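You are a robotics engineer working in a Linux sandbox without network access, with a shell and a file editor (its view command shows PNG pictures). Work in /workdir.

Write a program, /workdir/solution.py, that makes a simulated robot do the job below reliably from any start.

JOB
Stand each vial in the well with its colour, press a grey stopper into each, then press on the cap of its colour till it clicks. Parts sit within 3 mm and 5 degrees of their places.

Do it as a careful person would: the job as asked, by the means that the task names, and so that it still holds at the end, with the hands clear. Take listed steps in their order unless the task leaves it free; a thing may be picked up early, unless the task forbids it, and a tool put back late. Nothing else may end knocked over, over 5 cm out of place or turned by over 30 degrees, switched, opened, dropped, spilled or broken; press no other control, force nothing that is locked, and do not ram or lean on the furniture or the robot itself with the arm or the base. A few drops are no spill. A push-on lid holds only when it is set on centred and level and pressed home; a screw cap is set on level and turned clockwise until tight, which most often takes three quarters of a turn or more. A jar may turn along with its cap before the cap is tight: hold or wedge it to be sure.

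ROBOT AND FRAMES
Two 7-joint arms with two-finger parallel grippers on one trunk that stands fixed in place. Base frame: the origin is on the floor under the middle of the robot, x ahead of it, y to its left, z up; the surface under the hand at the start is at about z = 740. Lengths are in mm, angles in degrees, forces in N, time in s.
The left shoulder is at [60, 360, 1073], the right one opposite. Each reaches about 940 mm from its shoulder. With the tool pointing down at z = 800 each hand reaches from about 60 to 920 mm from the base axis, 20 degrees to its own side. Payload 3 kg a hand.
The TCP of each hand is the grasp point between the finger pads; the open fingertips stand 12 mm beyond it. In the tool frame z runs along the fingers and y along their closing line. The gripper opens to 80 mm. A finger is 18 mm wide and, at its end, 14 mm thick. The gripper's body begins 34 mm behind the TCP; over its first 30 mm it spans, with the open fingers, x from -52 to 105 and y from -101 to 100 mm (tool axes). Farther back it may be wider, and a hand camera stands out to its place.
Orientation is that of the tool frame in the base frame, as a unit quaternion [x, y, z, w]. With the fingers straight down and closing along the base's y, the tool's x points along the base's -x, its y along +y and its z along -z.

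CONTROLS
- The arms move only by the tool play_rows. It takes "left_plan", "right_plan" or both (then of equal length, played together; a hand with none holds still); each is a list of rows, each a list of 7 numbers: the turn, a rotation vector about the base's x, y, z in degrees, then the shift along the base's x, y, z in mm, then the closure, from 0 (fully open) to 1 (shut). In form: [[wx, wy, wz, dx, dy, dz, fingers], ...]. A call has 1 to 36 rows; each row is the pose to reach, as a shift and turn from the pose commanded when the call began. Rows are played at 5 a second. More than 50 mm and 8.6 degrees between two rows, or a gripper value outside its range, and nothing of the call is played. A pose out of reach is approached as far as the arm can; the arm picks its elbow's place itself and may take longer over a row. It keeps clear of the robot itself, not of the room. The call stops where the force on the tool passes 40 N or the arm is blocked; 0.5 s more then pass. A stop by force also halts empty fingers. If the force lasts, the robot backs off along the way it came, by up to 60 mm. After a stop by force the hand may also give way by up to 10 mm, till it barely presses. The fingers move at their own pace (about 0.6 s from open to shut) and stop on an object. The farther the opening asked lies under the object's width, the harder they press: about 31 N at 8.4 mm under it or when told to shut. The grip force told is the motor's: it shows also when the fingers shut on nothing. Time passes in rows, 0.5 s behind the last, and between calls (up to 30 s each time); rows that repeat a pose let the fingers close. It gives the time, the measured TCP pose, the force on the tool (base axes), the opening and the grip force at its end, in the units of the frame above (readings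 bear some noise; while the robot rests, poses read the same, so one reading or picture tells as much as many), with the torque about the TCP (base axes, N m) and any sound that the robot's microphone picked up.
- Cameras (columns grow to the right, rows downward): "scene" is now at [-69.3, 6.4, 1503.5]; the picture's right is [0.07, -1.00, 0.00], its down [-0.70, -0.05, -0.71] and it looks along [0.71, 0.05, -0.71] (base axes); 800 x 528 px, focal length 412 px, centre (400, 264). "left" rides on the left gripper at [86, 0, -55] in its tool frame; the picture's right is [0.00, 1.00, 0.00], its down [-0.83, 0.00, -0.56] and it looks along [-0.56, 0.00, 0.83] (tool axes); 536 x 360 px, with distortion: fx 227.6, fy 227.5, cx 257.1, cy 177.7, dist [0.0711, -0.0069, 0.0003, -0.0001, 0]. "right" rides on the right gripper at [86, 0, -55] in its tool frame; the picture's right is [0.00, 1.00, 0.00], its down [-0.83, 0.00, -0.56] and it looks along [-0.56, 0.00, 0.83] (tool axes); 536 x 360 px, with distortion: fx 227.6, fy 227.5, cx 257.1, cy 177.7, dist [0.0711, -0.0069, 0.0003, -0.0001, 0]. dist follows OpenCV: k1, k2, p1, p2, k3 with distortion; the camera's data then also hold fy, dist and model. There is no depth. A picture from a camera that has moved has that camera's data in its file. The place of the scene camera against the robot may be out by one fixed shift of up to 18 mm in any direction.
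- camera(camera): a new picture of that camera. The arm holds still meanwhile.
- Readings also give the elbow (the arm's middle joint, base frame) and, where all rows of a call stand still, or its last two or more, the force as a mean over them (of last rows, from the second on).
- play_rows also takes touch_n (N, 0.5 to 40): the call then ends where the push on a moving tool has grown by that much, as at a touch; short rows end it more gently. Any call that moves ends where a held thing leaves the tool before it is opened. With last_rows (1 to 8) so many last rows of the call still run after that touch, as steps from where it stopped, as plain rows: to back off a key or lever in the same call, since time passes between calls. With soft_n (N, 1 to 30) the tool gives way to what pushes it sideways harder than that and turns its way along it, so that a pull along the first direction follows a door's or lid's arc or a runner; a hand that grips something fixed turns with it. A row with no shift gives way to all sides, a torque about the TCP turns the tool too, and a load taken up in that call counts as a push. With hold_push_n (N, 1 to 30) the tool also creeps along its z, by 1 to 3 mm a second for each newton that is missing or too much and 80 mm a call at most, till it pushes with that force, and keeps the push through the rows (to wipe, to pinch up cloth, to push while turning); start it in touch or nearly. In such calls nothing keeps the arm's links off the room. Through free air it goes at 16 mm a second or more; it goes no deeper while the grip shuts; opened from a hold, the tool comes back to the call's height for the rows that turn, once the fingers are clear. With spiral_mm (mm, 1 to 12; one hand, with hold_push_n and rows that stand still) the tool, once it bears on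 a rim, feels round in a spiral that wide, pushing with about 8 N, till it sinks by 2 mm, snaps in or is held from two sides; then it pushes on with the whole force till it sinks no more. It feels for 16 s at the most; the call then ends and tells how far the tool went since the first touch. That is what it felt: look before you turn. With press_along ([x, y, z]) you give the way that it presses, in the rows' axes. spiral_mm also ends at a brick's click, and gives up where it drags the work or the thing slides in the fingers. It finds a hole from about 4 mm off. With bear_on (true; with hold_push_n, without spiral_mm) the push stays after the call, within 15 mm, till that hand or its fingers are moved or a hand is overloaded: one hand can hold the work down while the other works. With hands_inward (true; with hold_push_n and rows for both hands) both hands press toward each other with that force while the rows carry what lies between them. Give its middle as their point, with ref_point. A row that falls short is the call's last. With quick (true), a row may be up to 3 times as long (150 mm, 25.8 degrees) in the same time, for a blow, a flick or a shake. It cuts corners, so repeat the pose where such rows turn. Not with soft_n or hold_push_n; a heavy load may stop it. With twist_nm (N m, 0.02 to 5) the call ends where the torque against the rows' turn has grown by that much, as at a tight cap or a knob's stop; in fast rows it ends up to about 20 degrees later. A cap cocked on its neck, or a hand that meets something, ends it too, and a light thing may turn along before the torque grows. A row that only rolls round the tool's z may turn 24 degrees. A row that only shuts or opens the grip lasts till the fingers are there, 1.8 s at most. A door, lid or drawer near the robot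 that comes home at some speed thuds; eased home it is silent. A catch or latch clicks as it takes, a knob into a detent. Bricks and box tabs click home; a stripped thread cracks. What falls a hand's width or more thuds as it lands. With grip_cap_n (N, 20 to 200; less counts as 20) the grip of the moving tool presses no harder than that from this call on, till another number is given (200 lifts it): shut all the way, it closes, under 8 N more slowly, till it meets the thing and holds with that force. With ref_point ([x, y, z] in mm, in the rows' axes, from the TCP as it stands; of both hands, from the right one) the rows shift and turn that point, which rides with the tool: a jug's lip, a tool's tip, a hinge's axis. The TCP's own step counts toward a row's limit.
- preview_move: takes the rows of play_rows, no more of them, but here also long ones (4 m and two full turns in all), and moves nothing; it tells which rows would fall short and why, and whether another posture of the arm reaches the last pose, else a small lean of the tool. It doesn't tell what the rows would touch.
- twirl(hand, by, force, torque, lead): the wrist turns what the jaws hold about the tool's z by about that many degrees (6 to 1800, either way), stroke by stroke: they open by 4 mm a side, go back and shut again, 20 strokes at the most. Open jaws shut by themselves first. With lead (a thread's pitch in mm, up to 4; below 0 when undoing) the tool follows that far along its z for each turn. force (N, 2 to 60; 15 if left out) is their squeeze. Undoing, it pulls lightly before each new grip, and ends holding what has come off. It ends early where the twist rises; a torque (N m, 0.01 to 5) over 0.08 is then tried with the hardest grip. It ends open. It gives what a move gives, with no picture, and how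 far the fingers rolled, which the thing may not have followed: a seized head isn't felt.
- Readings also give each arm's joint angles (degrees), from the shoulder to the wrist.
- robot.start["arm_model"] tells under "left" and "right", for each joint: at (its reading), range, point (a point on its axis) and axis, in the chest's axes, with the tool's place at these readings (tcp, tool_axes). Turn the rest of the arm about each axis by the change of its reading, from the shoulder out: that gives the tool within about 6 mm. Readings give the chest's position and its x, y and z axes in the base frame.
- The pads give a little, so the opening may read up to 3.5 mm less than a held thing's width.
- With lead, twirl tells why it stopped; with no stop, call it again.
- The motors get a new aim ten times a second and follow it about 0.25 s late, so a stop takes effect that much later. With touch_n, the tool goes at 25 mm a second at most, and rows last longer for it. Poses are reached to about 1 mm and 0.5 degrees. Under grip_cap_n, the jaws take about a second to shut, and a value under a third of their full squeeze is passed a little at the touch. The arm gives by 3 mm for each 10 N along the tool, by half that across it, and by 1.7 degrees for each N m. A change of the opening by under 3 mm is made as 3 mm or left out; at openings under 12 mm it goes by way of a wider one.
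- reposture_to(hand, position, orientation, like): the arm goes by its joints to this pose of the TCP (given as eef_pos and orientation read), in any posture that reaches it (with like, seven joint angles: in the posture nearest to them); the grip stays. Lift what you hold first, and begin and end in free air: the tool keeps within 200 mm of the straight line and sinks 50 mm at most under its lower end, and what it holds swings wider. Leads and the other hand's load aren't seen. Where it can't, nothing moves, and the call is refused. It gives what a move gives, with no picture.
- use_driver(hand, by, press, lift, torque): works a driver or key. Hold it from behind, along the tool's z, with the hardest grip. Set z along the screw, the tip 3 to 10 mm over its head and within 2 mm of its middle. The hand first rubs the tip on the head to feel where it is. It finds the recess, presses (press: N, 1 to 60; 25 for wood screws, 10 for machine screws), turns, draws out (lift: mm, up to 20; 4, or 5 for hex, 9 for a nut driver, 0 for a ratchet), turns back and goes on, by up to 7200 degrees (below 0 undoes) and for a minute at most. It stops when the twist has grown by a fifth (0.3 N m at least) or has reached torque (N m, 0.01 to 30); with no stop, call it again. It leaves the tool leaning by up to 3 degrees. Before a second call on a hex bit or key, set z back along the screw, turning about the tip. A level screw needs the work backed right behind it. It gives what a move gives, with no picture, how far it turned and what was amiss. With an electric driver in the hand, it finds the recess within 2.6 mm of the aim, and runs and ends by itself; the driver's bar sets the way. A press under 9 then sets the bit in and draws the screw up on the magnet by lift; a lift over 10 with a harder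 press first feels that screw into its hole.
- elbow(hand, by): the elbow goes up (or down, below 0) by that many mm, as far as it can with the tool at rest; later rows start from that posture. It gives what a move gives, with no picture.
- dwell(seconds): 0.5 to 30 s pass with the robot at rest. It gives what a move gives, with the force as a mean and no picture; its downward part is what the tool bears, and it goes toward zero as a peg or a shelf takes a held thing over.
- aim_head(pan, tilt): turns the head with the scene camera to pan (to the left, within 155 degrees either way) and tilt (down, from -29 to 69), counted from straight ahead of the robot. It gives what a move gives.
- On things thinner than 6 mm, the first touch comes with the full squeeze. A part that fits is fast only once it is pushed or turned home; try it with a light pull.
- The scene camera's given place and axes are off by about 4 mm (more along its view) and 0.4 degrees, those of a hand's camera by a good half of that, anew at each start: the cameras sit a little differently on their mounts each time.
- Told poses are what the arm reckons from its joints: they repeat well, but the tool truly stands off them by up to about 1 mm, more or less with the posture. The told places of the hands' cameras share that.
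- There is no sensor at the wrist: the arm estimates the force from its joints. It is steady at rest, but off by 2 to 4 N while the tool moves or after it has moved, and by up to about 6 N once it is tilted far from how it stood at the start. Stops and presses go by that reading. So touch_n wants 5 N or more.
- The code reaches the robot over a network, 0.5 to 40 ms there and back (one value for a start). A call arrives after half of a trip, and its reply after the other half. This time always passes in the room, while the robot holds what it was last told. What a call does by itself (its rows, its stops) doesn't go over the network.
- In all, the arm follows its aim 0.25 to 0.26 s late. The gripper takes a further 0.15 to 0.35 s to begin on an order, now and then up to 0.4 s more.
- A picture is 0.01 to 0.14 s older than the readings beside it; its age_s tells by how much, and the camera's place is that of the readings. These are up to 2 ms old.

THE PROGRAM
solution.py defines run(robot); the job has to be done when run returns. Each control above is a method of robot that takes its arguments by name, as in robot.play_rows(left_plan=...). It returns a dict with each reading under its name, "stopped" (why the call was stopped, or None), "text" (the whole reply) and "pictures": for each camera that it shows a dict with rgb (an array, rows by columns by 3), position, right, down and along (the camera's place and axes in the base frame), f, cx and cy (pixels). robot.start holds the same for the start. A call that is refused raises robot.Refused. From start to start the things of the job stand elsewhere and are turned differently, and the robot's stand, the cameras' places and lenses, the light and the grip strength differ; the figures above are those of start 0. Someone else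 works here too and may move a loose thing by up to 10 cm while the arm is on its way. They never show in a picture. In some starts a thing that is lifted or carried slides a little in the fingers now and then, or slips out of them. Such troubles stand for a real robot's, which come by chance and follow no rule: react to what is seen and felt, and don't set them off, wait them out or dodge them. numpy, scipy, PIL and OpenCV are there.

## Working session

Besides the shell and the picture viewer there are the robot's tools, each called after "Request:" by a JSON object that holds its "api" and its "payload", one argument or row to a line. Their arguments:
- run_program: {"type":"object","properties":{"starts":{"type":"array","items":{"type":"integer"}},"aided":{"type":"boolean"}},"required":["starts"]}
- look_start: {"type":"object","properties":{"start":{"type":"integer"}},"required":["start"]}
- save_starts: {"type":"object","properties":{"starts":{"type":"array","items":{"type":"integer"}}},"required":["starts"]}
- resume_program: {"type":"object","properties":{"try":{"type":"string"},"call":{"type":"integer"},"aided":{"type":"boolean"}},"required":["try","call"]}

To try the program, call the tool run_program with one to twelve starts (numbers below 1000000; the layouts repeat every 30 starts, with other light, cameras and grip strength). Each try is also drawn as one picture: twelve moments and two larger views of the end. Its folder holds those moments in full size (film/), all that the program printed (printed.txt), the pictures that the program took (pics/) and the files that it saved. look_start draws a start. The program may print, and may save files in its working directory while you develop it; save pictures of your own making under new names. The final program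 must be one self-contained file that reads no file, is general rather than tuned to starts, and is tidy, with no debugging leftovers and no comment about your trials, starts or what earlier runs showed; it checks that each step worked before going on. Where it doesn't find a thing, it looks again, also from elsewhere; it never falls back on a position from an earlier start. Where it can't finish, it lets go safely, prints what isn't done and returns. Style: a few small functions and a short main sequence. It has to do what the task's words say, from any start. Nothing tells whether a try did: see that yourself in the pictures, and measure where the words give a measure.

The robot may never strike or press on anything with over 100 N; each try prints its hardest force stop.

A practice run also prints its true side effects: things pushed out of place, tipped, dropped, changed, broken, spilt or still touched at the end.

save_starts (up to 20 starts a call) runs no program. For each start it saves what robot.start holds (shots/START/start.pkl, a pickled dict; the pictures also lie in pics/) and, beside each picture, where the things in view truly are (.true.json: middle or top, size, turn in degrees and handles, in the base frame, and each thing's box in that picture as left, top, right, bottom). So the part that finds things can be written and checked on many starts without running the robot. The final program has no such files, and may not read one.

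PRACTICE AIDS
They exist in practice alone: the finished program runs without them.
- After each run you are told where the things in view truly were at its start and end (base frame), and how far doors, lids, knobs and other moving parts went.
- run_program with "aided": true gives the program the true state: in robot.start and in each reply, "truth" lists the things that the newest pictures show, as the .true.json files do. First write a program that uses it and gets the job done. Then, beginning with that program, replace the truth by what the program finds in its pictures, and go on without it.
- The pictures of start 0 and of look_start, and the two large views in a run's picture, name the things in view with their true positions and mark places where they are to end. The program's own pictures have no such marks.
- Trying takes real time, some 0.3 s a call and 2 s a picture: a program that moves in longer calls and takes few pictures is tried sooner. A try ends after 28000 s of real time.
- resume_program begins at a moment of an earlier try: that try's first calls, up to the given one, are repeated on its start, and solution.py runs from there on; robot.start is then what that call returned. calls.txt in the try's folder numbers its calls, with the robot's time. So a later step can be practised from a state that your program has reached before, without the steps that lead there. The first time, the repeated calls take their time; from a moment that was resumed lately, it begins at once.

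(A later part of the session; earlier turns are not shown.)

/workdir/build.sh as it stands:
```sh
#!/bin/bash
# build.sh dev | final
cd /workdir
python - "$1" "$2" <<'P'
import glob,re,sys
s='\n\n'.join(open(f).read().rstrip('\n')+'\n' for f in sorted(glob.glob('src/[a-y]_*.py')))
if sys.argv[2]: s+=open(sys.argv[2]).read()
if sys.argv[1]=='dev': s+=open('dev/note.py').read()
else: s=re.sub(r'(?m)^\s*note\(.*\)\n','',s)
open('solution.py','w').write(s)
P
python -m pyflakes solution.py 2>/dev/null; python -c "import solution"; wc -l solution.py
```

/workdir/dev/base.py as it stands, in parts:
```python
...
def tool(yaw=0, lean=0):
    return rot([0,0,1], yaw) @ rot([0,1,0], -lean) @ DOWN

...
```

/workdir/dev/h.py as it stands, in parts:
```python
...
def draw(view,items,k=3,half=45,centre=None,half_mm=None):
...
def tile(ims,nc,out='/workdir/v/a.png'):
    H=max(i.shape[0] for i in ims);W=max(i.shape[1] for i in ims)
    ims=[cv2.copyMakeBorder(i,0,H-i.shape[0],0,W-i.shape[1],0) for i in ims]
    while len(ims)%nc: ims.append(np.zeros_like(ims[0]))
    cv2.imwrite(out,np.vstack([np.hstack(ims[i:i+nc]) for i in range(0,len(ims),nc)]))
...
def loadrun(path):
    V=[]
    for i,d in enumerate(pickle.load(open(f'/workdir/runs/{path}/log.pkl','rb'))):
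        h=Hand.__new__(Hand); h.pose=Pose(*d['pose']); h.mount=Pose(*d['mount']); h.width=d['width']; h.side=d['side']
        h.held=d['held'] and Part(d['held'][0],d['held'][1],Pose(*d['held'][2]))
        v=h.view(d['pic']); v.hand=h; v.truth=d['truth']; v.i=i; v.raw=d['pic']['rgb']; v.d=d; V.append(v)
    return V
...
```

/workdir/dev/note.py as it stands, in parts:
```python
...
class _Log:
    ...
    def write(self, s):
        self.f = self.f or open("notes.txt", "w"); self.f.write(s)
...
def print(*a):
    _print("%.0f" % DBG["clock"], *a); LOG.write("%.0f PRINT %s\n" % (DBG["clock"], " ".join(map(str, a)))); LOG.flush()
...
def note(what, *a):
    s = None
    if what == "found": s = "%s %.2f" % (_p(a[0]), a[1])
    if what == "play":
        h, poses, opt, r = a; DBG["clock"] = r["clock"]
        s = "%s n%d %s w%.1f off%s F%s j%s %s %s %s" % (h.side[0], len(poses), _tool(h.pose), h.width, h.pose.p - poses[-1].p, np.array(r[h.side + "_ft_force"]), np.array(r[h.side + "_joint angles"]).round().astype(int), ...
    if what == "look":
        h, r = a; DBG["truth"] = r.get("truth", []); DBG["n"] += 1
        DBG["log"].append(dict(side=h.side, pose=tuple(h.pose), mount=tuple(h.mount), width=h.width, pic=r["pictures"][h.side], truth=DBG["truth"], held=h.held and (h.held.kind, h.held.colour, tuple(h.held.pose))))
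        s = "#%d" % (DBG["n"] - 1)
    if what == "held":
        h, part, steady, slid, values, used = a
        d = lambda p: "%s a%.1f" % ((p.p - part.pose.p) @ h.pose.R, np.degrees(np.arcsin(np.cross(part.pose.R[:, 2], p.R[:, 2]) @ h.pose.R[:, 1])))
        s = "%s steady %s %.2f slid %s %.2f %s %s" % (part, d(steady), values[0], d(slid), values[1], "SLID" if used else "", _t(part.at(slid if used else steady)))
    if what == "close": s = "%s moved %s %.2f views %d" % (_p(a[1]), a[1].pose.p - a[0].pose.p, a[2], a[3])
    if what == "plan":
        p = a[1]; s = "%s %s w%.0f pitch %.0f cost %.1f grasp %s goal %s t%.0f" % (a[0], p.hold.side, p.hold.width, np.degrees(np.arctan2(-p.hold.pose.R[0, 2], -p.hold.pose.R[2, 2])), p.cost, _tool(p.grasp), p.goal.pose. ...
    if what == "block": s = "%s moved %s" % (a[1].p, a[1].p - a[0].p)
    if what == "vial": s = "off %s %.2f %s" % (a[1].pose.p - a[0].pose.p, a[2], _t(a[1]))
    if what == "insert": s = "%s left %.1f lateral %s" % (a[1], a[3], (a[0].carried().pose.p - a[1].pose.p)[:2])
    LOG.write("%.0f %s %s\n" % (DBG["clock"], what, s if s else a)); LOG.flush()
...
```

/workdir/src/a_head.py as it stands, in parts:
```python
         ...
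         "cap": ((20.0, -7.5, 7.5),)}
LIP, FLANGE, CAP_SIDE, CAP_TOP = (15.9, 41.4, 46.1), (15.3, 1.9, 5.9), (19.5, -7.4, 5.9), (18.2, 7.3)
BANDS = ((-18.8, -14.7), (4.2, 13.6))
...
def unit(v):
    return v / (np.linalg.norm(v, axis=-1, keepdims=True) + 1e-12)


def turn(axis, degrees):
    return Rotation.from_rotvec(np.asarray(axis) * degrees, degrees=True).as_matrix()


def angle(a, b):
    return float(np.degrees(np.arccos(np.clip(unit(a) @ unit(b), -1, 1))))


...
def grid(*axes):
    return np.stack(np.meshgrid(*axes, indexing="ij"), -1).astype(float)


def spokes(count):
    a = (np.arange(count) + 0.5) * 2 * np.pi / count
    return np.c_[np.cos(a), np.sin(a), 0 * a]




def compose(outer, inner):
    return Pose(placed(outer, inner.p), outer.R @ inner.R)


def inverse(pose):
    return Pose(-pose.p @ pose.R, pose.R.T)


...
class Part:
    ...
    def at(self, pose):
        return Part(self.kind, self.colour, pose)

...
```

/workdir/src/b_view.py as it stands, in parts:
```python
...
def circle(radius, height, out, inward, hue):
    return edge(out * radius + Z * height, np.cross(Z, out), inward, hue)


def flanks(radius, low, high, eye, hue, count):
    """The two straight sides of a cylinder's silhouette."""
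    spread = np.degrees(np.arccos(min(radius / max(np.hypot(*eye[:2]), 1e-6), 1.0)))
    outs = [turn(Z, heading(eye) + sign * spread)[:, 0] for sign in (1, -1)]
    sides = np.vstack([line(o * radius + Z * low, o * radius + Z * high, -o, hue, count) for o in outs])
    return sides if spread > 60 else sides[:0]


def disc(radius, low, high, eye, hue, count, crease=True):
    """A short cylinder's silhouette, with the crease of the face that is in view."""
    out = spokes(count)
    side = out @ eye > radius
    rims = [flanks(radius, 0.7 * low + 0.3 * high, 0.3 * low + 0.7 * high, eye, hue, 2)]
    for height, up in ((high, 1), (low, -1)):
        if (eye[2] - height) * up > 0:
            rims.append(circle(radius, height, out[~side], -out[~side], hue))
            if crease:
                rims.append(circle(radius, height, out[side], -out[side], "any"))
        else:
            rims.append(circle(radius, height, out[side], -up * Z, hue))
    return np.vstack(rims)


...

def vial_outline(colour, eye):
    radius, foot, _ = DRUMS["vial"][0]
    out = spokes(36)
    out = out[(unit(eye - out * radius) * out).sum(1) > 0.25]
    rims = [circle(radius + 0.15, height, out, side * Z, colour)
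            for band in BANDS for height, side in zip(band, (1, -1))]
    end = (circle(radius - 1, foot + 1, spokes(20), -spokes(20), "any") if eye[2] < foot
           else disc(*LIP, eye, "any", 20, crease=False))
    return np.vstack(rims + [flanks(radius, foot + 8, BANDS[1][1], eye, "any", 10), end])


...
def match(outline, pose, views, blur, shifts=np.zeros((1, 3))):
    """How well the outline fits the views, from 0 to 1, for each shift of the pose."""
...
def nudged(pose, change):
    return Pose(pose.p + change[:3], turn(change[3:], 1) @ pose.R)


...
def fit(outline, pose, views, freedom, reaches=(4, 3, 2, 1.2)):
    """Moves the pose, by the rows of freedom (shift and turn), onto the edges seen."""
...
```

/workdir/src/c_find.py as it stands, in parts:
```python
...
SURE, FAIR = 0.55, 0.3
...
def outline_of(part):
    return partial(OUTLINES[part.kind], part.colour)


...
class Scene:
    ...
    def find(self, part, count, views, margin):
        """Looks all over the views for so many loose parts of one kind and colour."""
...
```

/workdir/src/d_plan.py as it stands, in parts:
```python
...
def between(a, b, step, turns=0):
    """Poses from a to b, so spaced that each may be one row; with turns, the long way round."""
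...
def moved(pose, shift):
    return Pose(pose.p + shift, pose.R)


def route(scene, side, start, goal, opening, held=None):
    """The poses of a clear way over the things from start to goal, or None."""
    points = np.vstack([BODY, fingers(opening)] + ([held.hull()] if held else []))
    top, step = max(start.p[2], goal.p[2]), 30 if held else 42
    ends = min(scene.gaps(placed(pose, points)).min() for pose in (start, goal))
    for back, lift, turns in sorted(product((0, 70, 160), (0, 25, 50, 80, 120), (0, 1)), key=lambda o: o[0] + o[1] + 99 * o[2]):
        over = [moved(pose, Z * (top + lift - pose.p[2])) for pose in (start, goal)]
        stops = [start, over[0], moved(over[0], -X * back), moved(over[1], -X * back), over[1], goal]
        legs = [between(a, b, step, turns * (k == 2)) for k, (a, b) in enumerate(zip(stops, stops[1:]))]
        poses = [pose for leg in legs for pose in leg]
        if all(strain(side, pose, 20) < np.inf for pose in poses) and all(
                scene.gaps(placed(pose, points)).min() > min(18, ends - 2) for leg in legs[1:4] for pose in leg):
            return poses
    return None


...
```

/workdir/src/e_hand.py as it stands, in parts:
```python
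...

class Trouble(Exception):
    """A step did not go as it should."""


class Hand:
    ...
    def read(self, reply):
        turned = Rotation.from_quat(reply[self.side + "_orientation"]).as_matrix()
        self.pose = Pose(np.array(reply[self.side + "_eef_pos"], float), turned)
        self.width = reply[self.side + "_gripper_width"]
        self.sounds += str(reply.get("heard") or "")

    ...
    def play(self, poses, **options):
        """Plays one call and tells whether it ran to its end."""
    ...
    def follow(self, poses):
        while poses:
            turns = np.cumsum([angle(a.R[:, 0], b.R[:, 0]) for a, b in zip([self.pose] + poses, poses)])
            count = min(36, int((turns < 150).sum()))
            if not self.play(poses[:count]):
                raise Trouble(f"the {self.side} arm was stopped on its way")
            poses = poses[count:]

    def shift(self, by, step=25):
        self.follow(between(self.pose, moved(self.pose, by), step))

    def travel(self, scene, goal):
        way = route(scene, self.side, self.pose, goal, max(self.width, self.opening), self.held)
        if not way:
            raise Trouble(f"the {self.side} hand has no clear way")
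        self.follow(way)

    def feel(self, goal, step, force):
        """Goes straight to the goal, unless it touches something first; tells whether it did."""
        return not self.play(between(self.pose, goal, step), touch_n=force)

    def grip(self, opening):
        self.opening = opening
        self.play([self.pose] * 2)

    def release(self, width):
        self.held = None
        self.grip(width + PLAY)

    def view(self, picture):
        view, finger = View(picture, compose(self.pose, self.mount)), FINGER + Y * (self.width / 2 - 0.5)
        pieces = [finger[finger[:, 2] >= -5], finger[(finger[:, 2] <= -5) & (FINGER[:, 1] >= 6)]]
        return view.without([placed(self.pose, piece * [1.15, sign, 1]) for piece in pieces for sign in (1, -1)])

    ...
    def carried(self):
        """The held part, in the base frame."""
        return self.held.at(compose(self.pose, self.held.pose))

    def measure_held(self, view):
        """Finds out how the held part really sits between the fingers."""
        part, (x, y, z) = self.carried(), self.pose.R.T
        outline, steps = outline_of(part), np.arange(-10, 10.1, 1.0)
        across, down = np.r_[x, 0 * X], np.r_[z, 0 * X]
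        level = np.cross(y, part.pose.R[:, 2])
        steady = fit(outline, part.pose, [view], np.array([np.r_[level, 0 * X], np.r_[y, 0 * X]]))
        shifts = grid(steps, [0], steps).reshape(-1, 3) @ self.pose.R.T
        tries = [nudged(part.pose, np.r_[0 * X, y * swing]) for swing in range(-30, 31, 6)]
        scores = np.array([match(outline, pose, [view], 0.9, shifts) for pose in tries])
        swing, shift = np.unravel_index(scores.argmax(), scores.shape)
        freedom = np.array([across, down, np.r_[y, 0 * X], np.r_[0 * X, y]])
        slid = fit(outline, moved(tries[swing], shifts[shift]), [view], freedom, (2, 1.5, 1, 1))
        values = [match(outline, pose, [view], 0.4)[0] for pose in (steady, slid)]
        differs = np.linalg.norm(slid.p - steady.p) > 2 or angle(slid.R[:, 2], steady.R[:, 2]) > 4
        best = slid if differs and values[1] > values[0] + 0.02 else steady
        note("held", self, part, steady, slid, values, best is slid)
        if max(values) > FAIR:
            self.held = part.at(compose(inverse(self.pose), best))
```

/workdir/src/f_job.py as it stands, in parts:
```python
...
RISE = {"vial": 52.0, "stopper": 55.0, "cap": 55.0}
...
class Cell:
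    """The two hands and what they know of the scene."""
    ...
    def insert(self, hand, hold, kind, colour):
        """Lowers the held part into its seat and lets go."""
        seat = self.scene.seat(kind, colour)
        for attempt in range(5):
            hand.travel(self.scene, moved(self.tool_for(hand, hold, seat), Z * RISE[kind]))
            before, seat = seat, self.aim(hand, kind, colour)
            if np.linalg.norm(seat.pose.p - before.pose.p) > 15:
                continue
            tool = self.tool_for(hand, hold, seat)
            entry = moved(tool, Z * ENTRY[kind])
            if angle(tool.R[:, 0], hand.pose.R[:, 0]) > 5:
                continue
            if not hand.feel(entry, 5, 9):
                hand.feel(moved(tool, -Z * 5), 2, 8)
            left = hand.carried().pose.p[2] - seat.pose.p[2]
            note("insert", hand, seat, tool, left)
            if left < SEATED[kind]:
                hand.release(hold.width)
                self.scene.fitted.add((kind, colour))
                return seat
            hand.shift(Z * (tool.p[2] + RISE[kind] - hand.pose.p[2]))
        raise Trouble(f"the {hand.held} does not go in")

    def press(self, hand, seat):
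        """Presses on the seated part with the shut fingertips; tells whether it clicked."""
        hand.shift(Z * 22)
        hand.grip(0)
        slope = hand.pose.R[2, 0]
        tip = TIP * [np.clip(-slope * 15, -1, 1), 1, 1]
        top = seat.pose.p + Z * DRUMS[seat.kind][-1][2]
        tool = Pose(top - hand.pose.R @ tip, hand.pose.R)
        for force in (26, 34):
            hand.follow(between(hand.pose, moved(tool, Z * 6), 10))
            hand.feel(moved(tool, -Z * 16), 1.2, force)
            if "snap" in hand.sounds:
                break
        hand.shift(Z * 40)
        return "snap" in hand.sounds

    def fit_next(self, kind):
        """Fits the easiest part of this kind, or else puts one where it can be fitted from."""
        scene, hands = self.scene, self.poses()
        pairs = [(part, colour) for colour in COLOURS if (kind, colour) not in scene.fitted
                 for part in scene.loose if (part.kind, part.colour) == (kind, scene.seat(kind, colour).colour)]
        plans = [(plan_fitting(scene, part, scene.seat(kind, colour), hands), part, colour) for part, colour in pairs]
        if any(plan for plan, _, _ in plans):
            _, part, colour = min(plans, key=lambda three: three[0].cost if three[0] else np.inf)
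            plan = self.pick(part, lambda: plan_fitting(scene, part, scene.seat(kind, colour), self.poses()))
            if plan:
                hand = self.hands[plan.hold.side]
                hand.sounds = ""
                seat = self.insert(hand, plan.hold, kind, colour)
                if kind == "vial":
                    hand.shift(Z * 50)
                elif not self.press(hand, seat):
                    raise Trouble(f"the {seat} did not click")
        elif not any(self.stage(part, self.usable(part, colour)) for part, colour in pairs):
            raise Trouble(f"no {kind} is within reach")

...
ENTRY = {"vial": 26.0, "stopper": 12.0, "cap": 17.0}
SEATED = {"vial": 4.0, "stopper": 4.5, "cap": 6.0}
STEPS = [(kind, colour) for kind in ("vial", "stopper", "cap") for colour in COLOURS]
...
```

View /workdir/v/a.png

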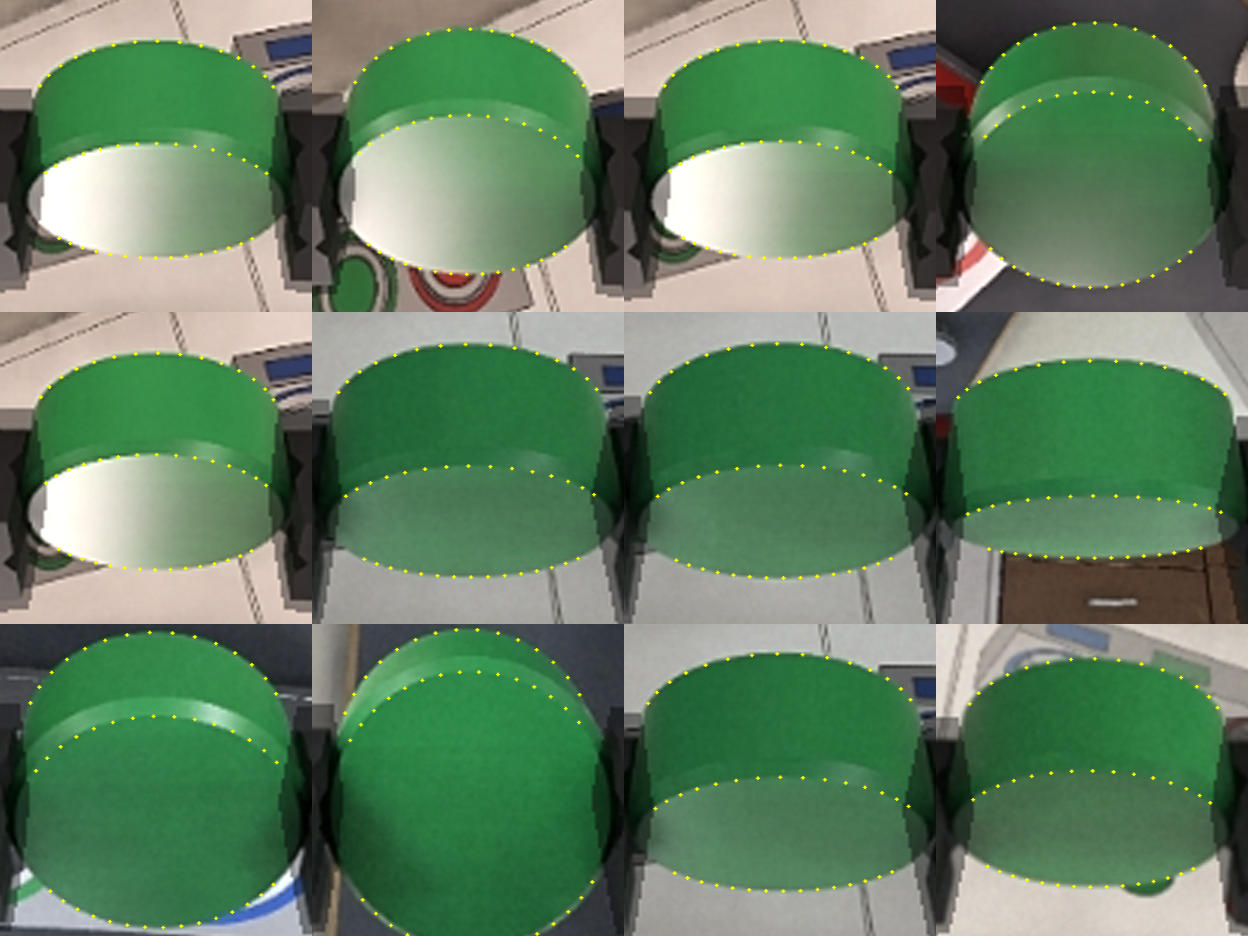

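```bash
cd /workdir; cat >> dev/h.py <<'E'
E
cat > dev/ed.py <<'E'
def sub(f,a,b):
    f='/workdir/'+f; s=open(f).read(); assert s.count(a)==1,(f,s.count(a),a); open(f,'w').write(s.replace(a,b))
def cut(f,a,b,new):
    "replace from a up to (not including) b"
    f='/workdir/'+f; s=open(f).read(); assert s.count(a)==1,(f,s.count(a),a); i=s.index(a); j=s.index(b,i) if b else len(s); open(f,'w').write(s[:i]+new+s[j:])
E
python - <<'E'
exec(open('/workdir/dev/ed.py').read())
cut('src/a_head.py','LIP, FLANGE, CAP_SIDE','BANDS =','''# Profiles of their rims, as (radius, height) from below.
LIP, FLANGE, PLUG = ((15.9, 41.4), (15.9, 46.1)), ((15.3, 1.9), (15.3, 5.9)), ((10.2, -6.5), (11.0, 1.9))
CAP = ((19.5, -7.3), (19.5, 6.0), (18.0, 7.5))
''')
cut('src/b_view.py','def disc(','def vial_outline','''def lathed(profile, eye, hue, count, creases=False):
    """The silhouette of a turned, convex shape; with creases, also its rims between faces in view."""
    (radius, low), (_, high), out = *profile[:2], spokes(count)
    ends = [(0, low), *profile, (0, profile[-1][1])]
    facing = [(z2 - z1) * (out @ eye - r1) > (r2 - r1) * (eye[2] - z1) for (r1, z1), (r2, z2) in zip(ends, ends[1:])]
    rims = [flanks(radius, 0.7 * low + 0.3 * high, 0.3 * low + 0.7 * high, eye, hue, 2)]
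    for (r, z), below, above in zip(profile, facing, facing[1:]):
        rim, crease = out[below != above], out[below & above & creases]
        rims += [circle(r, z, rim, Z * (1 if z == low else -1) - rim, hue), circle(r, z, crease, -crease, "any")]
    return np.vstack(rims)


def cap_outline(colour, eye):
    glares = eye[2] > CAP[-1][1] and np.linalg.norm(eye) < 130
    top = circle(*CAP[-1], spokes(20), -spokes(20), "any")
    return np.vstack([lathed(CAP, eye, colour, 36), top if glares else top[:0]])


def stopper_outline(_, eye):
    radius, under = FLANGE[0]
    plug = lathed(PLUG, eye, "any", 20, creases=True)
    plug = plug[plug[:, 0, 2] < under - 1]
    if eye[2] > under:
        point = plug[:, 0]
        through = point + (eye - point) * ((under - point[:, 2]) / (eye[2] - point[:, 2]))[:, None]
        plug = plug[np.hypot(*through.T[:2]) > radius + 1]
    return np.vstack([lathed(FLANGE, eye, "any", 32, creases=True), plug])


''')
sub('src/b_view.py','''    end = (circle(radius - 1, foot + 1, spokes(20), -spokes(20), "any") if eye[2] < foot
           else disc(*LIP, eye, "any", 20, crease=False))''','''    end = circle(radius - 1, foot + 1, spokes(20), -spokes(20), "any") if eye[2] < foot else lathed(LIP, eye, "any", 20)''')
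cut('src/e_hand.py','    def measure_held',None,'''    def measure_held(self, view):
        """Finds out how the held part really sits between the fingers: as it was taken, or slid."""
        part, (x, y, z) = self.carried(), self.pose.R.T

        def outline(eye):
            return outline_of(part)(eye) * [1, SQUASHED if part.kind == "stopper" else 1, 1]

        def value(pose):
            return match(outline, pose, [view], 0.4)[0]
        upward = np.cross(y, unit(part.pose.p - view.camera.p))
        steady = fit(outline, part.pose, [view], np.array([np.r_[upward, 0 * X], np.r_[y, 0 * X]]), (1.5, 1, 1))
        shifts, tries = grid(np.arange(-10, 10.1), [0], np.arange(-10, 14.1)).reshape(-1, 3) @ self.pose.R.T, []
        for swing in range(-30, 31, 5):
            pose = nudged(part.pose, np.r_[0 * X, y * swing])
            scores = match(outline, pose, [view], 0.7, shifts)
            tries.append((scores.max(), moved(pose, shifts[scores.argmax()])))
        freedom = np.array([np.r_[x, 0 * X], np.r_[y, 0 * X], np.r_[z, 0 * X], np.r_[0 * X, y]])
        tries = [pose for _, pose in sorted(tries, key=lambda pair: -pair[0])[:4]] + [steady]
        slid = max((fit(outline, pose, [view], freedom, (1.5, 1, 1, 1)) for pose in tries), key=value)
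        best = slid if value(slid) > value(steady) + 0.06 else steady
        note("held", self, part, steady, slid, (value(steady), value(slid)), best is slid)
        if value(best) > FAIR:
            self.held = part.at(compose(inverse(self.pose), best))
''')
sub('src/e_hand.py','class Trouble','SQUASHED = 0.93  # how a stopper\'s width shrinks in the grip\n\n\nclass Trouble')
E
cat > t29.py <<'E'
exec(open('dev/h.py').read())
VV=[v for r in ['010_start5']+['011_start%d'%s for s in (5,37,45,56)] for v in loadrun(r) if v.hand.held and not (r=='010_start5' and v.i in (17,18,19,28,29,30,31,32))]
rng=np.random.default_rng(0); out=None
def note(w,*a):
    global out; out=a
def d(p,q,h): return np.r_[(p.p-q.p)@h.pose.R, np.degrees(np.arcsin(np.cross(q.R[:,2],p.R[:,2])@h.pose.R[:,1]))]
np.set_printoptions(precision=1)
for v in VV:
    h=v.hand; H=h.held; p=h.carried().pose; h.measure_held(v); _,_,st,sl,val,used=out
    s='%-8s %4.0f st %s %.2f  sl %s %.2f %s'%(H.kind,np.degrees(np.arctan2(-H.pose.R[0,2],-H.pose.R[2,2])),d(st,p,h),val[0],d(sl,p,h),val[1],'SLID' if used else '    ')
    for ch in ((0,-3,0),(3,0,0),(-2,-4,10)):
        h.held=H.at(nudged(H.pose,np.r_[ch[0],0,ch[1],0,ch[2],0])); h.measure_held(v); s+=' | %s%s'%(d(h.carried().pose,p,h)[[0,2,3]],'' if out[-1] else 'X')
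    print(s)
E
python t29.py
```

```text
vial       -0 st [0.3 0.  0.2 0. ] 0.69  sl [ 0.6 -0.  -0.3 -1. ] 0.71      | [-0.6  2.1  0.5] | [ 1.3 -1.4 -0. ]X | [-1.4  3.8  1.1]
vial       -0 st [0.  0.2 0.  0. ] 0.83  sl [-0.2  0.2  0.3  0.1] 0.83      | [-0.1  0.2  0.1] | [-0.1  0.2  0.1] | [ 0.4 -0.9 -0.3]
vial       -0 st [-0.1 -0.1 -0.1  0. ] 0.80  sl [-0.4 -0.1  0.3  0.1] 0.82      | [-0.4  0.4  0.2] | [-0.4  0.4  0.2] | [-0.3  0.2  0.1]
stopper    -0 st [0.  0.1 0.  0. ] 0.42  sl [ 0.4  0.1 -0.1  1.1] 0.45      | [0.3 0.  1. ] | [0.3 0.  1. ] | [ 0.4 -0.   1.1]
stopper    -0 st [0.5 0.1 0.7 0. ] 0.46  sl [-0.7 -0.   1.6 -0.7] 0.48      | [ -2.3  -2.  -45.5] | [ -2.2  -2.1 -45.2] | [-0.7  1.6 -0.7]
stopper    10 st [-0.2  0.1 -0.2  0. ] 0.61  sl [-0.5  0.1  0.  -0.3] 0.61      | [ 1.3 -1.3 -0. ]X | [-0.5  0.  -0.3] | [-0.5  0.  -0.3]
stopper    -0 st [ 0. -0.  0.  0.] 0.54  sl [-10.1   0.1   5.4 -39.6] 0.56      | [-10.6   5.7 -41.4] | [ 1.9 -1.4  0. ]X | [ 0.8 -0.6  1. ]
cap       -10 st [0.3 0.1 0.5 0. ] 0.82  sl [-0.2  0.1  0.9 -0. ] 0.82      | [ 1.8 -0.5  0. ]X | [-0.2  0.9 -0. ] | [-0.2  0.9 -0. ]
cap        10 st [-0.2  0.1 -0.3  0. ] 0.88  sl [-0.9  0.1  0.3 -0.7] 0.88      | [ 1.3 -1.2 -0. ]X | [ 1.8 -1.5 -0. ]X | [-0.9  0.2 -0.7]
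cap        -0 st [-0.1  0.1 -0.2  0. ] 0.84  sl [-1.1  0.1  0.5  0.1] 0.84      | [-1.1  0.5  0.1] | [-1.1  0.5  0.1] | [-1.1  0.5  0. ]
cap        10 st [-0.5 -0.6 -0.7  0. ] 0.73  sl [-1.7 -0.5  0.2 -0.2] 0.72      | [ 0.9 -1.8  0. ]X | [-1.7  0.2 -0.2] | [-1.8  0.2 -0.2]
cap         0 st [-0.3 -0.5 -0.4  0. ] 0.75  sl [-1.  -0.5  0.1 -0.2] 0.74      | [ 1.1 -1.5 -0. ]X | [ 1.6 -1.8 -0. ]X | [-1.   0.1 -0.2]
cap        10 st [-0.  -0.1 -0.   0. ] 0.73  sl [-1.6  0.1  1.2 -0.4] 0.73      | [ 1.4 -1.1 -0. ]X | [-1.5  1.1 -0.2] | [-1.5  1.1 -0.2]
cap       -10 st [-0.4 -0.  -0.5  0. ] 0.71  sl [-0.8 -0.  -0.3 -0. ] 0.72      | [ 1.1 -1.6  0. ]X | [ 1.6 -1.7  0. ]X | [-0.8 -0.3 -0. ]
cap        10 st [0.3 0.  0.4 0. ] 0.74  sl [-0.4 -0.   0.8 -0.5] 0.74      | [ 1.6 -0.8  0. ]X | [ 2.2 -1.   0. ]X | [-0.3  0.8 -0.4]
stopper    10 st [-0.   0.4 -0.   0. ] 0.59  sl [ 0.5  0.4 -0.4  0.3] 0.59      | [ 0.5 -0.4  0.3] | [ 1.8 -1.5 -0. ]X | [ 0.5 -0.4  0.3]
stopper    30 st [-0.2  0.2 -0.2  0. ] 0.56  sl [-11.4   0.9   1.3   6.6] 0.60      | [ 1.2 -1.6  0. ]X | [ 1.6 -1.6  0. ]X | [ 1.1 -1.3 -0.4]
stopper   -30 st [0.3 0.6 0.4 0. ] 0.56  sl [ -1.7   0.6   1.1 -13.3] 0.67 SLID | [ 1.6 -0.7  0. ]X | [ 2.2 -1.1  0. ]X | [ -0.7   0.5 -10.6]
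stopper    20 st [-0.1 -0.2 -0.2  0. ] 0.56  sl [ 1.5 -0.2 -1.5  0.6] 0.58      | [ 1.2 -1.5  0. ]X | [ 1.5 -1.5  0.5] | [ 1.5 -1.5  0.5]
cap        10 st [-0.   0.2 -0.   0. ] 0.80  sl [-2.1  0.5  1.2 -0.4] 0.83      | [-2.1  1.2 -0.4] | [-2.1  1.2 -0.4] | [-2.1  1.2 -0.4]
cap        10 st [-0.   0.1 -0.   0. ] 0.81  sl [-1.4  0.3  0.8 -0.2] 0.83      | [-1.4  0.8 -0.2] | [-1.4  0.8 -0.2] | [-1.4  0.8 -0.3]
cap        20 st [ 0.  -0.7  0.   0. ] 0.82  sl [-0.6 -0.7  0.5 -0.5] 0.83      | [ 1.4 -0.8  0. ]X | [ 2.1 -1.2  0. ]X | [-0.6  0.5 -0.4]
cap       -10 st [-0.5 -0.5 -0.7  0. ] 0.80  sl [-0.7 -0.5 -0.6 -0.2] 0.81      | [ 0.9 -1.5  0. ]X | [-0.7 -0.6 -0.2] | [-0.6 -0.6 -0.2]
cap       -30 st [ 0.2 -0.1  0.3  0. ] 0.75  sl [-0.1 -0.1  0.5 -0.6] 0.75      | [-0.1  0.5 -0.6] | [-0.1  0.5 -0.6] | [-0.1  0.5 -0.6]
cap        10 st [-0.   0.4 -0.   0. ] 0.81  sl [-0.4  0.4  0.2 -0.3] 0.81      | [ 1.4 -0.8 -0. ]X | [ 2.2 -1.2 -0. ]X | [-0.4  0.2 -0.3]
stopper    10 st [0.1 0.7 0.1 0. ] 0.60  sl [ 0.8  0.7 -0.4  0.1] 0.60      | [ 0.8 -0.5  0.1] | [ 1.9 -1.3 -0. ]X | [ 0.8 -0.5  0.1]
stopper    30 st [-0.3 -0.5 -0.4  0. ] 0.67  sl [ 2.1 -0.4 -2.3 -0.1] 0.71      | [ 1.2 -1.5 -0. ]X | [ 2.2 -2.3 -0.1] | [ 2.3 -2.4 -0.1]
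stopper   -30 st [0.7 0.1 0.9 0. ] 0.62  sl [ -0.    0.1   0.  -11.2] 0.66      | [ 1.8 -0.5  0. ]X | [ 2.4 -0.8  0. ]X | [ 0.3 -0.  -9.2]
stopper    20 st [-0.1  0.5 -0.2  0. ] 0.60  sl [ 1.5  0.5 -1.5  0.5] 0.62      | [ 1.3 -1.3 -0. ]X | [ 1.6 -1.6 -0. ]X | [ 1.6 -1.5  0.5]
cap        10 st [0.3 0.  0.4 0. ] 0.77  sl [-1.4  0.   1.5 -0.3] 0.77      | [ 1.5 -0.8  0. ]X | [-1.5  1.6 -0.4] | [-1.4  1.6 -0.3]
cap         0 st [ 0.1 -0.2  0.1  0. ] 0.73  sl [-1.7  0.1  1.2 -0.3] 0.76      | [-1.6  1.1 -0.1] | [-1.6  1.1 -0.1] | [-1.6  1.1 -0.1]
cap        10 st [0.  0.3 0.  0. ] 0.80  sl [-1.3  0.2  1.  -0.1] 0.81      | [ 1.4 -0.9  0. ]X | [-1.3  1.  -0.1] | [-1.3  1.  -0.1]
cap        20 st [ 0.2 -0.2  0.3  0. ] 0.72  sl [-1.  -0.2  1.3 -0.7] 0.73      | [ 1.6 -0.7 -0. ]X | [-1.1  1.3 -0.7] | [-1.   1.3 -0.7]
cap       -10 st [-0.3  0.7 -0.4  0. ] 0.75  sl [-1.6  0.8  0.4 -0.5] 0.76      | [-1.6  0.4 -0.5] | [-1.6  0.4 -0.5] | [-1.6  0.4 -0.5]
cap       -30 st [ 0.7 -0.5  1.1  0. ] 0.72  sl [ 0.3 -0.6  1.4  0.1] 0.72      | [0.3 1.3 0.3] | [0.3 1.4 0.1] | [0.3 1.4 0.1]
cap        10 st [0.1 0.4 0.1 0. ] 0.74  sl [-1.2  0.3  1.  -0.6] 0.74      | [ 1.4 -0.9  0. ]X | [-1.2  1.  -0.6] | [-1.2  1.  -0.6]
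stopper    10 st [-0.2 -0.2 -0.3  0. ] 0.59  sl [-0.2 -0.2 -0.3 -0.1] 0.59      | [ 1.2 -1.4  0. ]X | [-0.2 -0.3 -0.2] | [-0.2 -0.3 -0.1]
stopper    30 st [-0.2 -0.1 -0.2  0. ] 0.59  sl [ 2.4  0.2 -2.3  0.5] 0.64      | [ 2.4 -2.3  0.5] | [ 1.6 -1.7  0. ]X | [ 2.4 -2.3  0.5]
stopper   -30 st [ 0.2 -0.5  0.3  0. ] 0.48  sl [ 0.9 -0.5 -0.5 -7. ] 0.72 SLID | [ 0.9 -0.6 -6.9] | [ 1.  -0.6 -6.7] | [ -0.8   0.4 -10.9]
stopper    20 st [-0.5 -0.4 -0.6  0. ] 0.59  sl [ 0.2 -0.3 -1.3  0.1] 0.61      | [ 0.9 -1.9  0. ]X | [ 0.2 -1.3  0.1] | [ 0.6 -1.7  0.2]
cap        10 st [-0.7  0.  -0.9  0. ] 0.84  sl [-0.3 -0.2 -1.  -1.4] 0.85      | [ 0.8 -1.9 -0. ]X | [ 1.3 -2.1 -0. ]X | [-0.3 -1.2 -0.7]
cap         0 st [-0.3  0.  -0.4  0. ] 0.86  sl [ 0.2  0.1 -0.8  0.1] 0.86      | [ 1.1 -1.4  0. ]X | [ 1.7 -1.7  0. ]X | [ 0.2 -0.8  0.1]
cap        10 st [-0.5 -0.4 -0.6  0. ] 0.85  sl [-0.5 -0.4 -0.7 -0.1] 0.85      | [ 1.  -1.7  0. ]X | [ 1.4 -1.9  0. ]X | [-0.4 -0.7 -0. ]
cap        20 st [-0.6 -0.3 -0.7  0. ] 0.89  sl [-0.4 -0.3 -0.9 -0.2] 0.89      | [ 0.9 -1.8 -0. ]X | [ 1.3 -2.  -0. ]X | [-0.4 -0.9 -0.3]
cap       -10 st [0.1 0.1 0.1 0. ] 0.78  sl [ 1.4 -0.  -0.6  0.1] 0.80      | [ 1.5 -0.8  0. ]X | [ 2.1 -1.1  0. ]X | [ 1.3 -0.6  0.1]
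cap       -30 st [-0.1  0.7 -0.1  0. ] 0.81  sl [  1.6   0.8  -0.2 -13.6] 0.82      | [ 1.3 -1.2  0. ]X | [ 1.8 -1.6  0. ]X | [ 0.6 -0.5  0.4]
cap        10 st [-0.3  0.5 -0.4  0. ] 0.85  sl [-0.2  0.5 -0.5 -0.4] 0.85      | [ 1.2 -1.5  0. ]X | [ 1.6 -1.8  0. ]X | [-0.2 -0.5 -0.4]
stopper    10 st [0.1 0.1 0.1 0. ] 0.45  sl [ 1.   0.1 -0.7 -0.3] 0.44      | [ 1.  -0.6 -0.3] | [ 1.9 -1.4 -0. ]X | [ 1.  -0.6 -0.3]
stopper   -30 st [-0.1 -0.  -0.1  0. ] 0.58  sl [ -1.   -0.   -0.  -10.8] 0.72 SLID | [ 1.2 -1.3  0. ]X | [ 1.7 -1.7  0. ]X | [-0.1 -0.4 -5.5]
stopper    20 st [-0.6 -0.1 -0.7  0. ] 0.48  sl [ 1.  -0.2 -1.9  0.7] 0.49      | [ 0.9 -1.9 -0. ]X | [ 1.  -1.9  0.7] | [ 0.9 -1.8  0.8]
```

```bash
cd /workdir; cat > t30.py <<'E'
exec(open('dev/h.py').read())
VV=[v for r in ['010_start5']+['011_start%d'%s for s in (5,37,45,56)] for v in loadrun(r) if v.hand.held and v.hand.held.kind=='stopper' and not (r=='010_start5' and v.i in (17,18,19,28,29,30,31,32))]
for sx in (1,1.02,1.04,1.06):
  for sy in (.91,.93,.95):
    r=[]
    for v in VV:
        p=v.hand.carried(); x,y,z=v.hand.pose.R.T; o=lambda eye:outline_of(p)(eye)*[sx,sy,1]
        q=fit(o,p.pose,[v],np.array([np.r_[np.cross(y,unit(p.pose.p-v.camera.p)),0*X],np.r_[y,0*X]]),(1.5,1,1)); r.append(match(o,q,[v],0.3)[0])
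    print(sx,sy,'%.3f'%np.mean(r),np.array(r))
ims=[]
for v in VV[4:]:
    p=v.hand.carried(); x,y,z=v.hand.pose.R.T; o=lambda eye:outline_of(p)(eye)*[1.03,.93,1]
    q=fit(o,p.pose,[v],np.array([np.r_[np.cross(y,unit(p.pose.p-v.camera.p)),0*X],np.r_[y,0*X]]),(1.5,1,1))
    ims.append(draw(v,[(o,q)],k=3.6,half=43))
tile(ims[:12],4)
E
python t30.py
```

```text
1 0.91 0.532 [0.46 0.48 0.6  0.53 0.59 0.55 0.46 0.55 0.59 0.6  0.57 0.57 0.58 0.58 0.33 0.6  0.45 0.5  0.5 ]
1 0.93 0.542 [0.45 0.47 0.62 0.54 0.59 0.56 0.49 0.56 0.59 0.66 0.6  0.59 0.59 0.59 0.38 0.57 0.46 0.5  0.49]
1 0.95 0.549 [0.37 0.44 0.6  0.53 0.6  0.57 0.5  0.56 0.59 0.69 0.63 0.62 0.59 0.6  0.44 0.59 0.47 0.59 0.46]
1.02 0.91 0.541 [0.4  0.45 0.6  0.51 0.59 0.55 0.58 0.55 0.6  0.6  0.58 0.57 0.58 0.57 0.45 0.6  0.46 0.59 0.49]
1.02 0.93 0.551 [0.37 0.41 0.61 0.52 0.58 0.56 0.59 0.55 0.6  0.66 0.61 0.59 0.58 0.59 0.51 0.58 0.46 0.63 0.48]
1.02 0.95 0.554 [0.29 0.33 0.6  0.5  0.58 0.57 0.62 0.56 0.59 0.69 0.65 0.62 0.58 0.6  0.58 0.58 0.47 0.69 0.45]
1.04 0.91 0.535 [0.3  0.37 0.59 0.47 0.56 0.55 0.62 0.55 0.59 0.6  0.57 0.56 0.56 0.57 0.51 0.61 0.47 0.64 0.47]
1.04 0.93 0.545 [0.25 0.33 0.6  0.47 0.56 0.56 0.62 0.56 0.58 0.66 0.63 0.58 0.56 0.58 0.59 0.57 0.47 0.71 0.46]
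1.04 0.95 0.549 [0.25 0.33 0.59 0.44 0.56 0.57 0.61 0.56 0.58 0.68 0.66 0.61 0.56 0.59 0.66 0.57 0.45 0.74 0.43]
1.06 0.91 0.514 [0.25 0.33 0.57 0.42 0.53 0.55 0.55 0.55 0.57 0.6  0.6  0.55 0.53 0.56 0.47 0.59 0.47 0.62 0.44]
1.06 0.93 0.517 [0.23 0.33 0.57 0.4  0.52 0.56 0.52 0.56 0.56 0.65 0.62 0.57 0.53 0.57 0.54 0.55 0.46 0.64 0.43]
1.06 0.95 0.518 [0.25 0.35 0.55 0.37 0.53 0.57 0.51 0.56 0.56 0.68 0.63 0.59 0.53 0.58 0.57 0.55 0.43 0.63 0.4 ]
```

View /workdir/v/a.png

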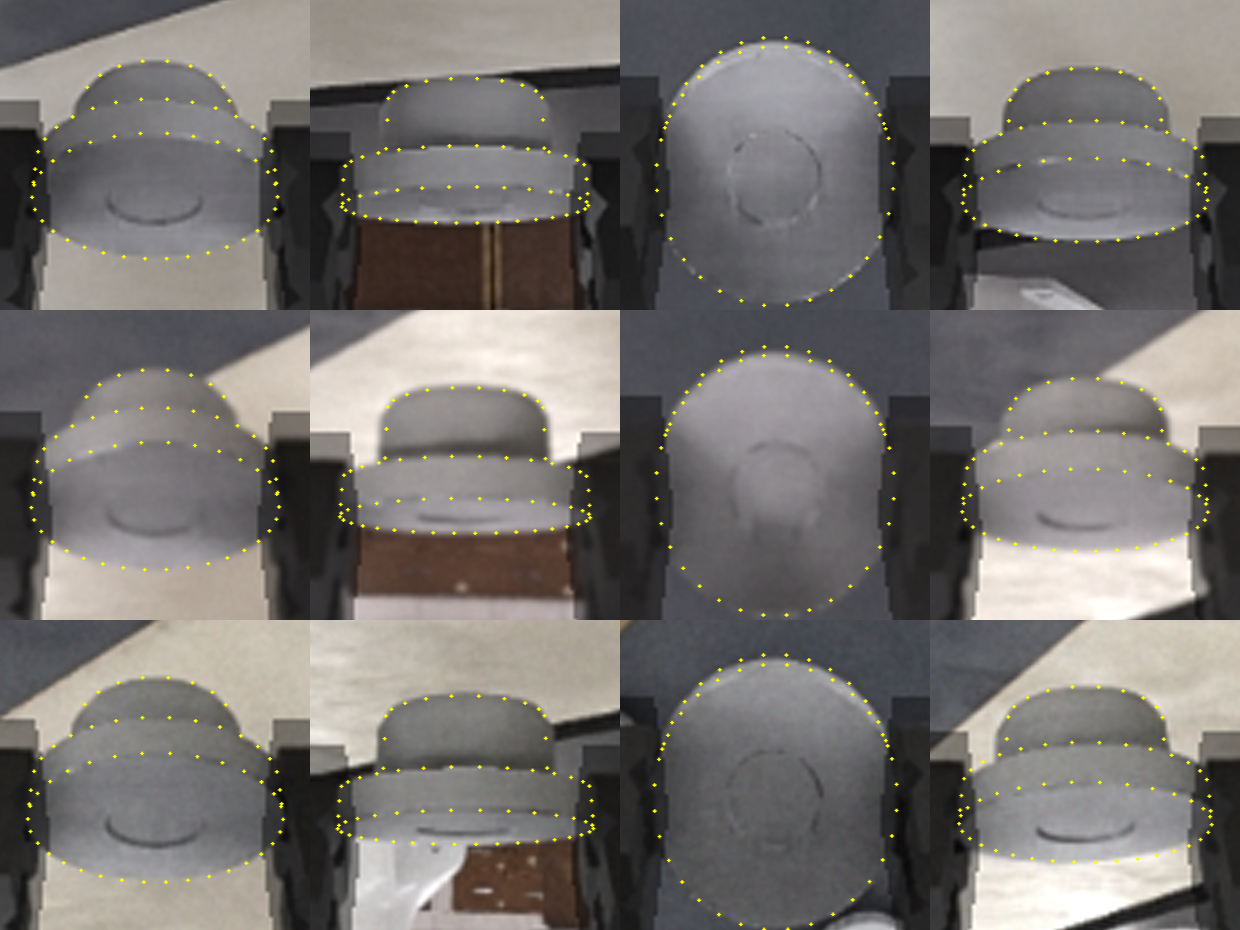

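```bash
cd /workdir; python - <<'E'
exec(open('/workdir/dev/ed.py').read())
sub('src/e_hand.py','SQUASHED = 0.93  # how a stopper\'s width shrinks in the grip','SQUASHED = {"vial": 1.0, "stopper": np.array([1.015, 0.945, 1.0]), "cap": 1.0}')
sub('src/e_hand.py','[1, SQUASHED if part.kind == "stopper" else 1, 1]','SQUASHED[part.kind]')
sub('src/e_hand.py','value(steady) + 0.06 else','value(steady) + 0.06 + angle(slid.R[:, 2], steady.R[:, 2]) / 250 else')
sub('src/e_hand.py','''        self.sounds += str''','''        self.twist = reply[self.side + "_joint angles"][2]
        self.sounds += str''')
sub('src/e_hand.py','''        self.follow(way)
''','''        self.follow(way)
        if abs(self.twist) > 30:
            self.read(self.robot.elbow(hand=self.side, by=200))
            note("elbow", self.twist, self.pose.p - goal.p)
''')
cut('src/e_hand.py','    def feel(','    def grip(','''    def feel(self, goal, step, force):
        """Goes straight down to the goal, unless it touches something first; tells whether it did."""
        above = moved(goal, Z * (self.pose.p[2] - goal.p[2]))
        return not self.play(between(above, goal, step), touch_n=force)

    def feel_round(self):
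        self.play([self.pose] * 2, hold_push_n=9, spiral_mm=5, press_along=[0, 0, -1])

''')
sub('src/d_plan.py','''        poses = [pose for leg in legs for pose in leg]
''','''        poses = [pose for leg, a, b in zip(legs, stops, stops[1:]) if len(leg) > 1 or b is goal or np.ptp([a.p, b.p], 0).max() > 3 for pose in leg]
''')
cut('src/f_job.py','            left = hand.carried()','    def press(','''            note("insert", hand, seat, tool, hand.carried().pose.p[2] - seat.pose.p[2])
            if hand.carried().pose.p[2] - seat.pose.p[2] > SEATED[kind]:
                hand.feel_round()
                note("insert", hand, seat, tool, hand.carried().pose.p[2] - seat.pose.p[2])
            if hand.carried().pose.p[2] - seat.pose.p[2] < SEATED[kind]:
                hand.release(hold.width)
                return seat
            hand.shift(Z * (tool.p[2] + RISE[kind] - hand.pose.p[2]))
        raise Trouble(f"the {hand.held} does not go in")

''')
sub('src/f_job.py','''                    raise Trouble(f"the {seat} did not click")
''','''                    raise Trouble(f"the {seat} did not click")
                scene.fitted.add((kind, colour))
''')
sub('src/f_job.py','SEATED = {"vial": 4.0,','SEATED = {"vial": 9.0,')
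sub('dev/note.py','''(r["stopped"] or "")[:150])''','''(r["stopped"] or "")[:150] + (r["text"][r["text"].find("spiral"):][:0] + repr([l for l in r["text"].split("\\n") if not l.startswith(("left_", "right_", "chest", "head", "clock", "truth"))])[:700] if "spiral_mm" in opt else ""))''')
E
cat > dev/exp2.py <<'E'

_aim = Cell.aim
RNG = np.random.default_rng(1)
def aim(self, hand, kind, colour):
    seat = _aim(self, hand, kind, colour)
    off = turn(Z, RNG.uniform(0, 360)) @ X * {"red": 2.0, "green": 3.0, "blue": 4.0}[colour]
    note("inject", off)
    return seat.at(moved(seat.pose, off))
Cell.aim = aim
E
./build.sh dev dev/exp2.py
```

```text
1259 solution.py
```

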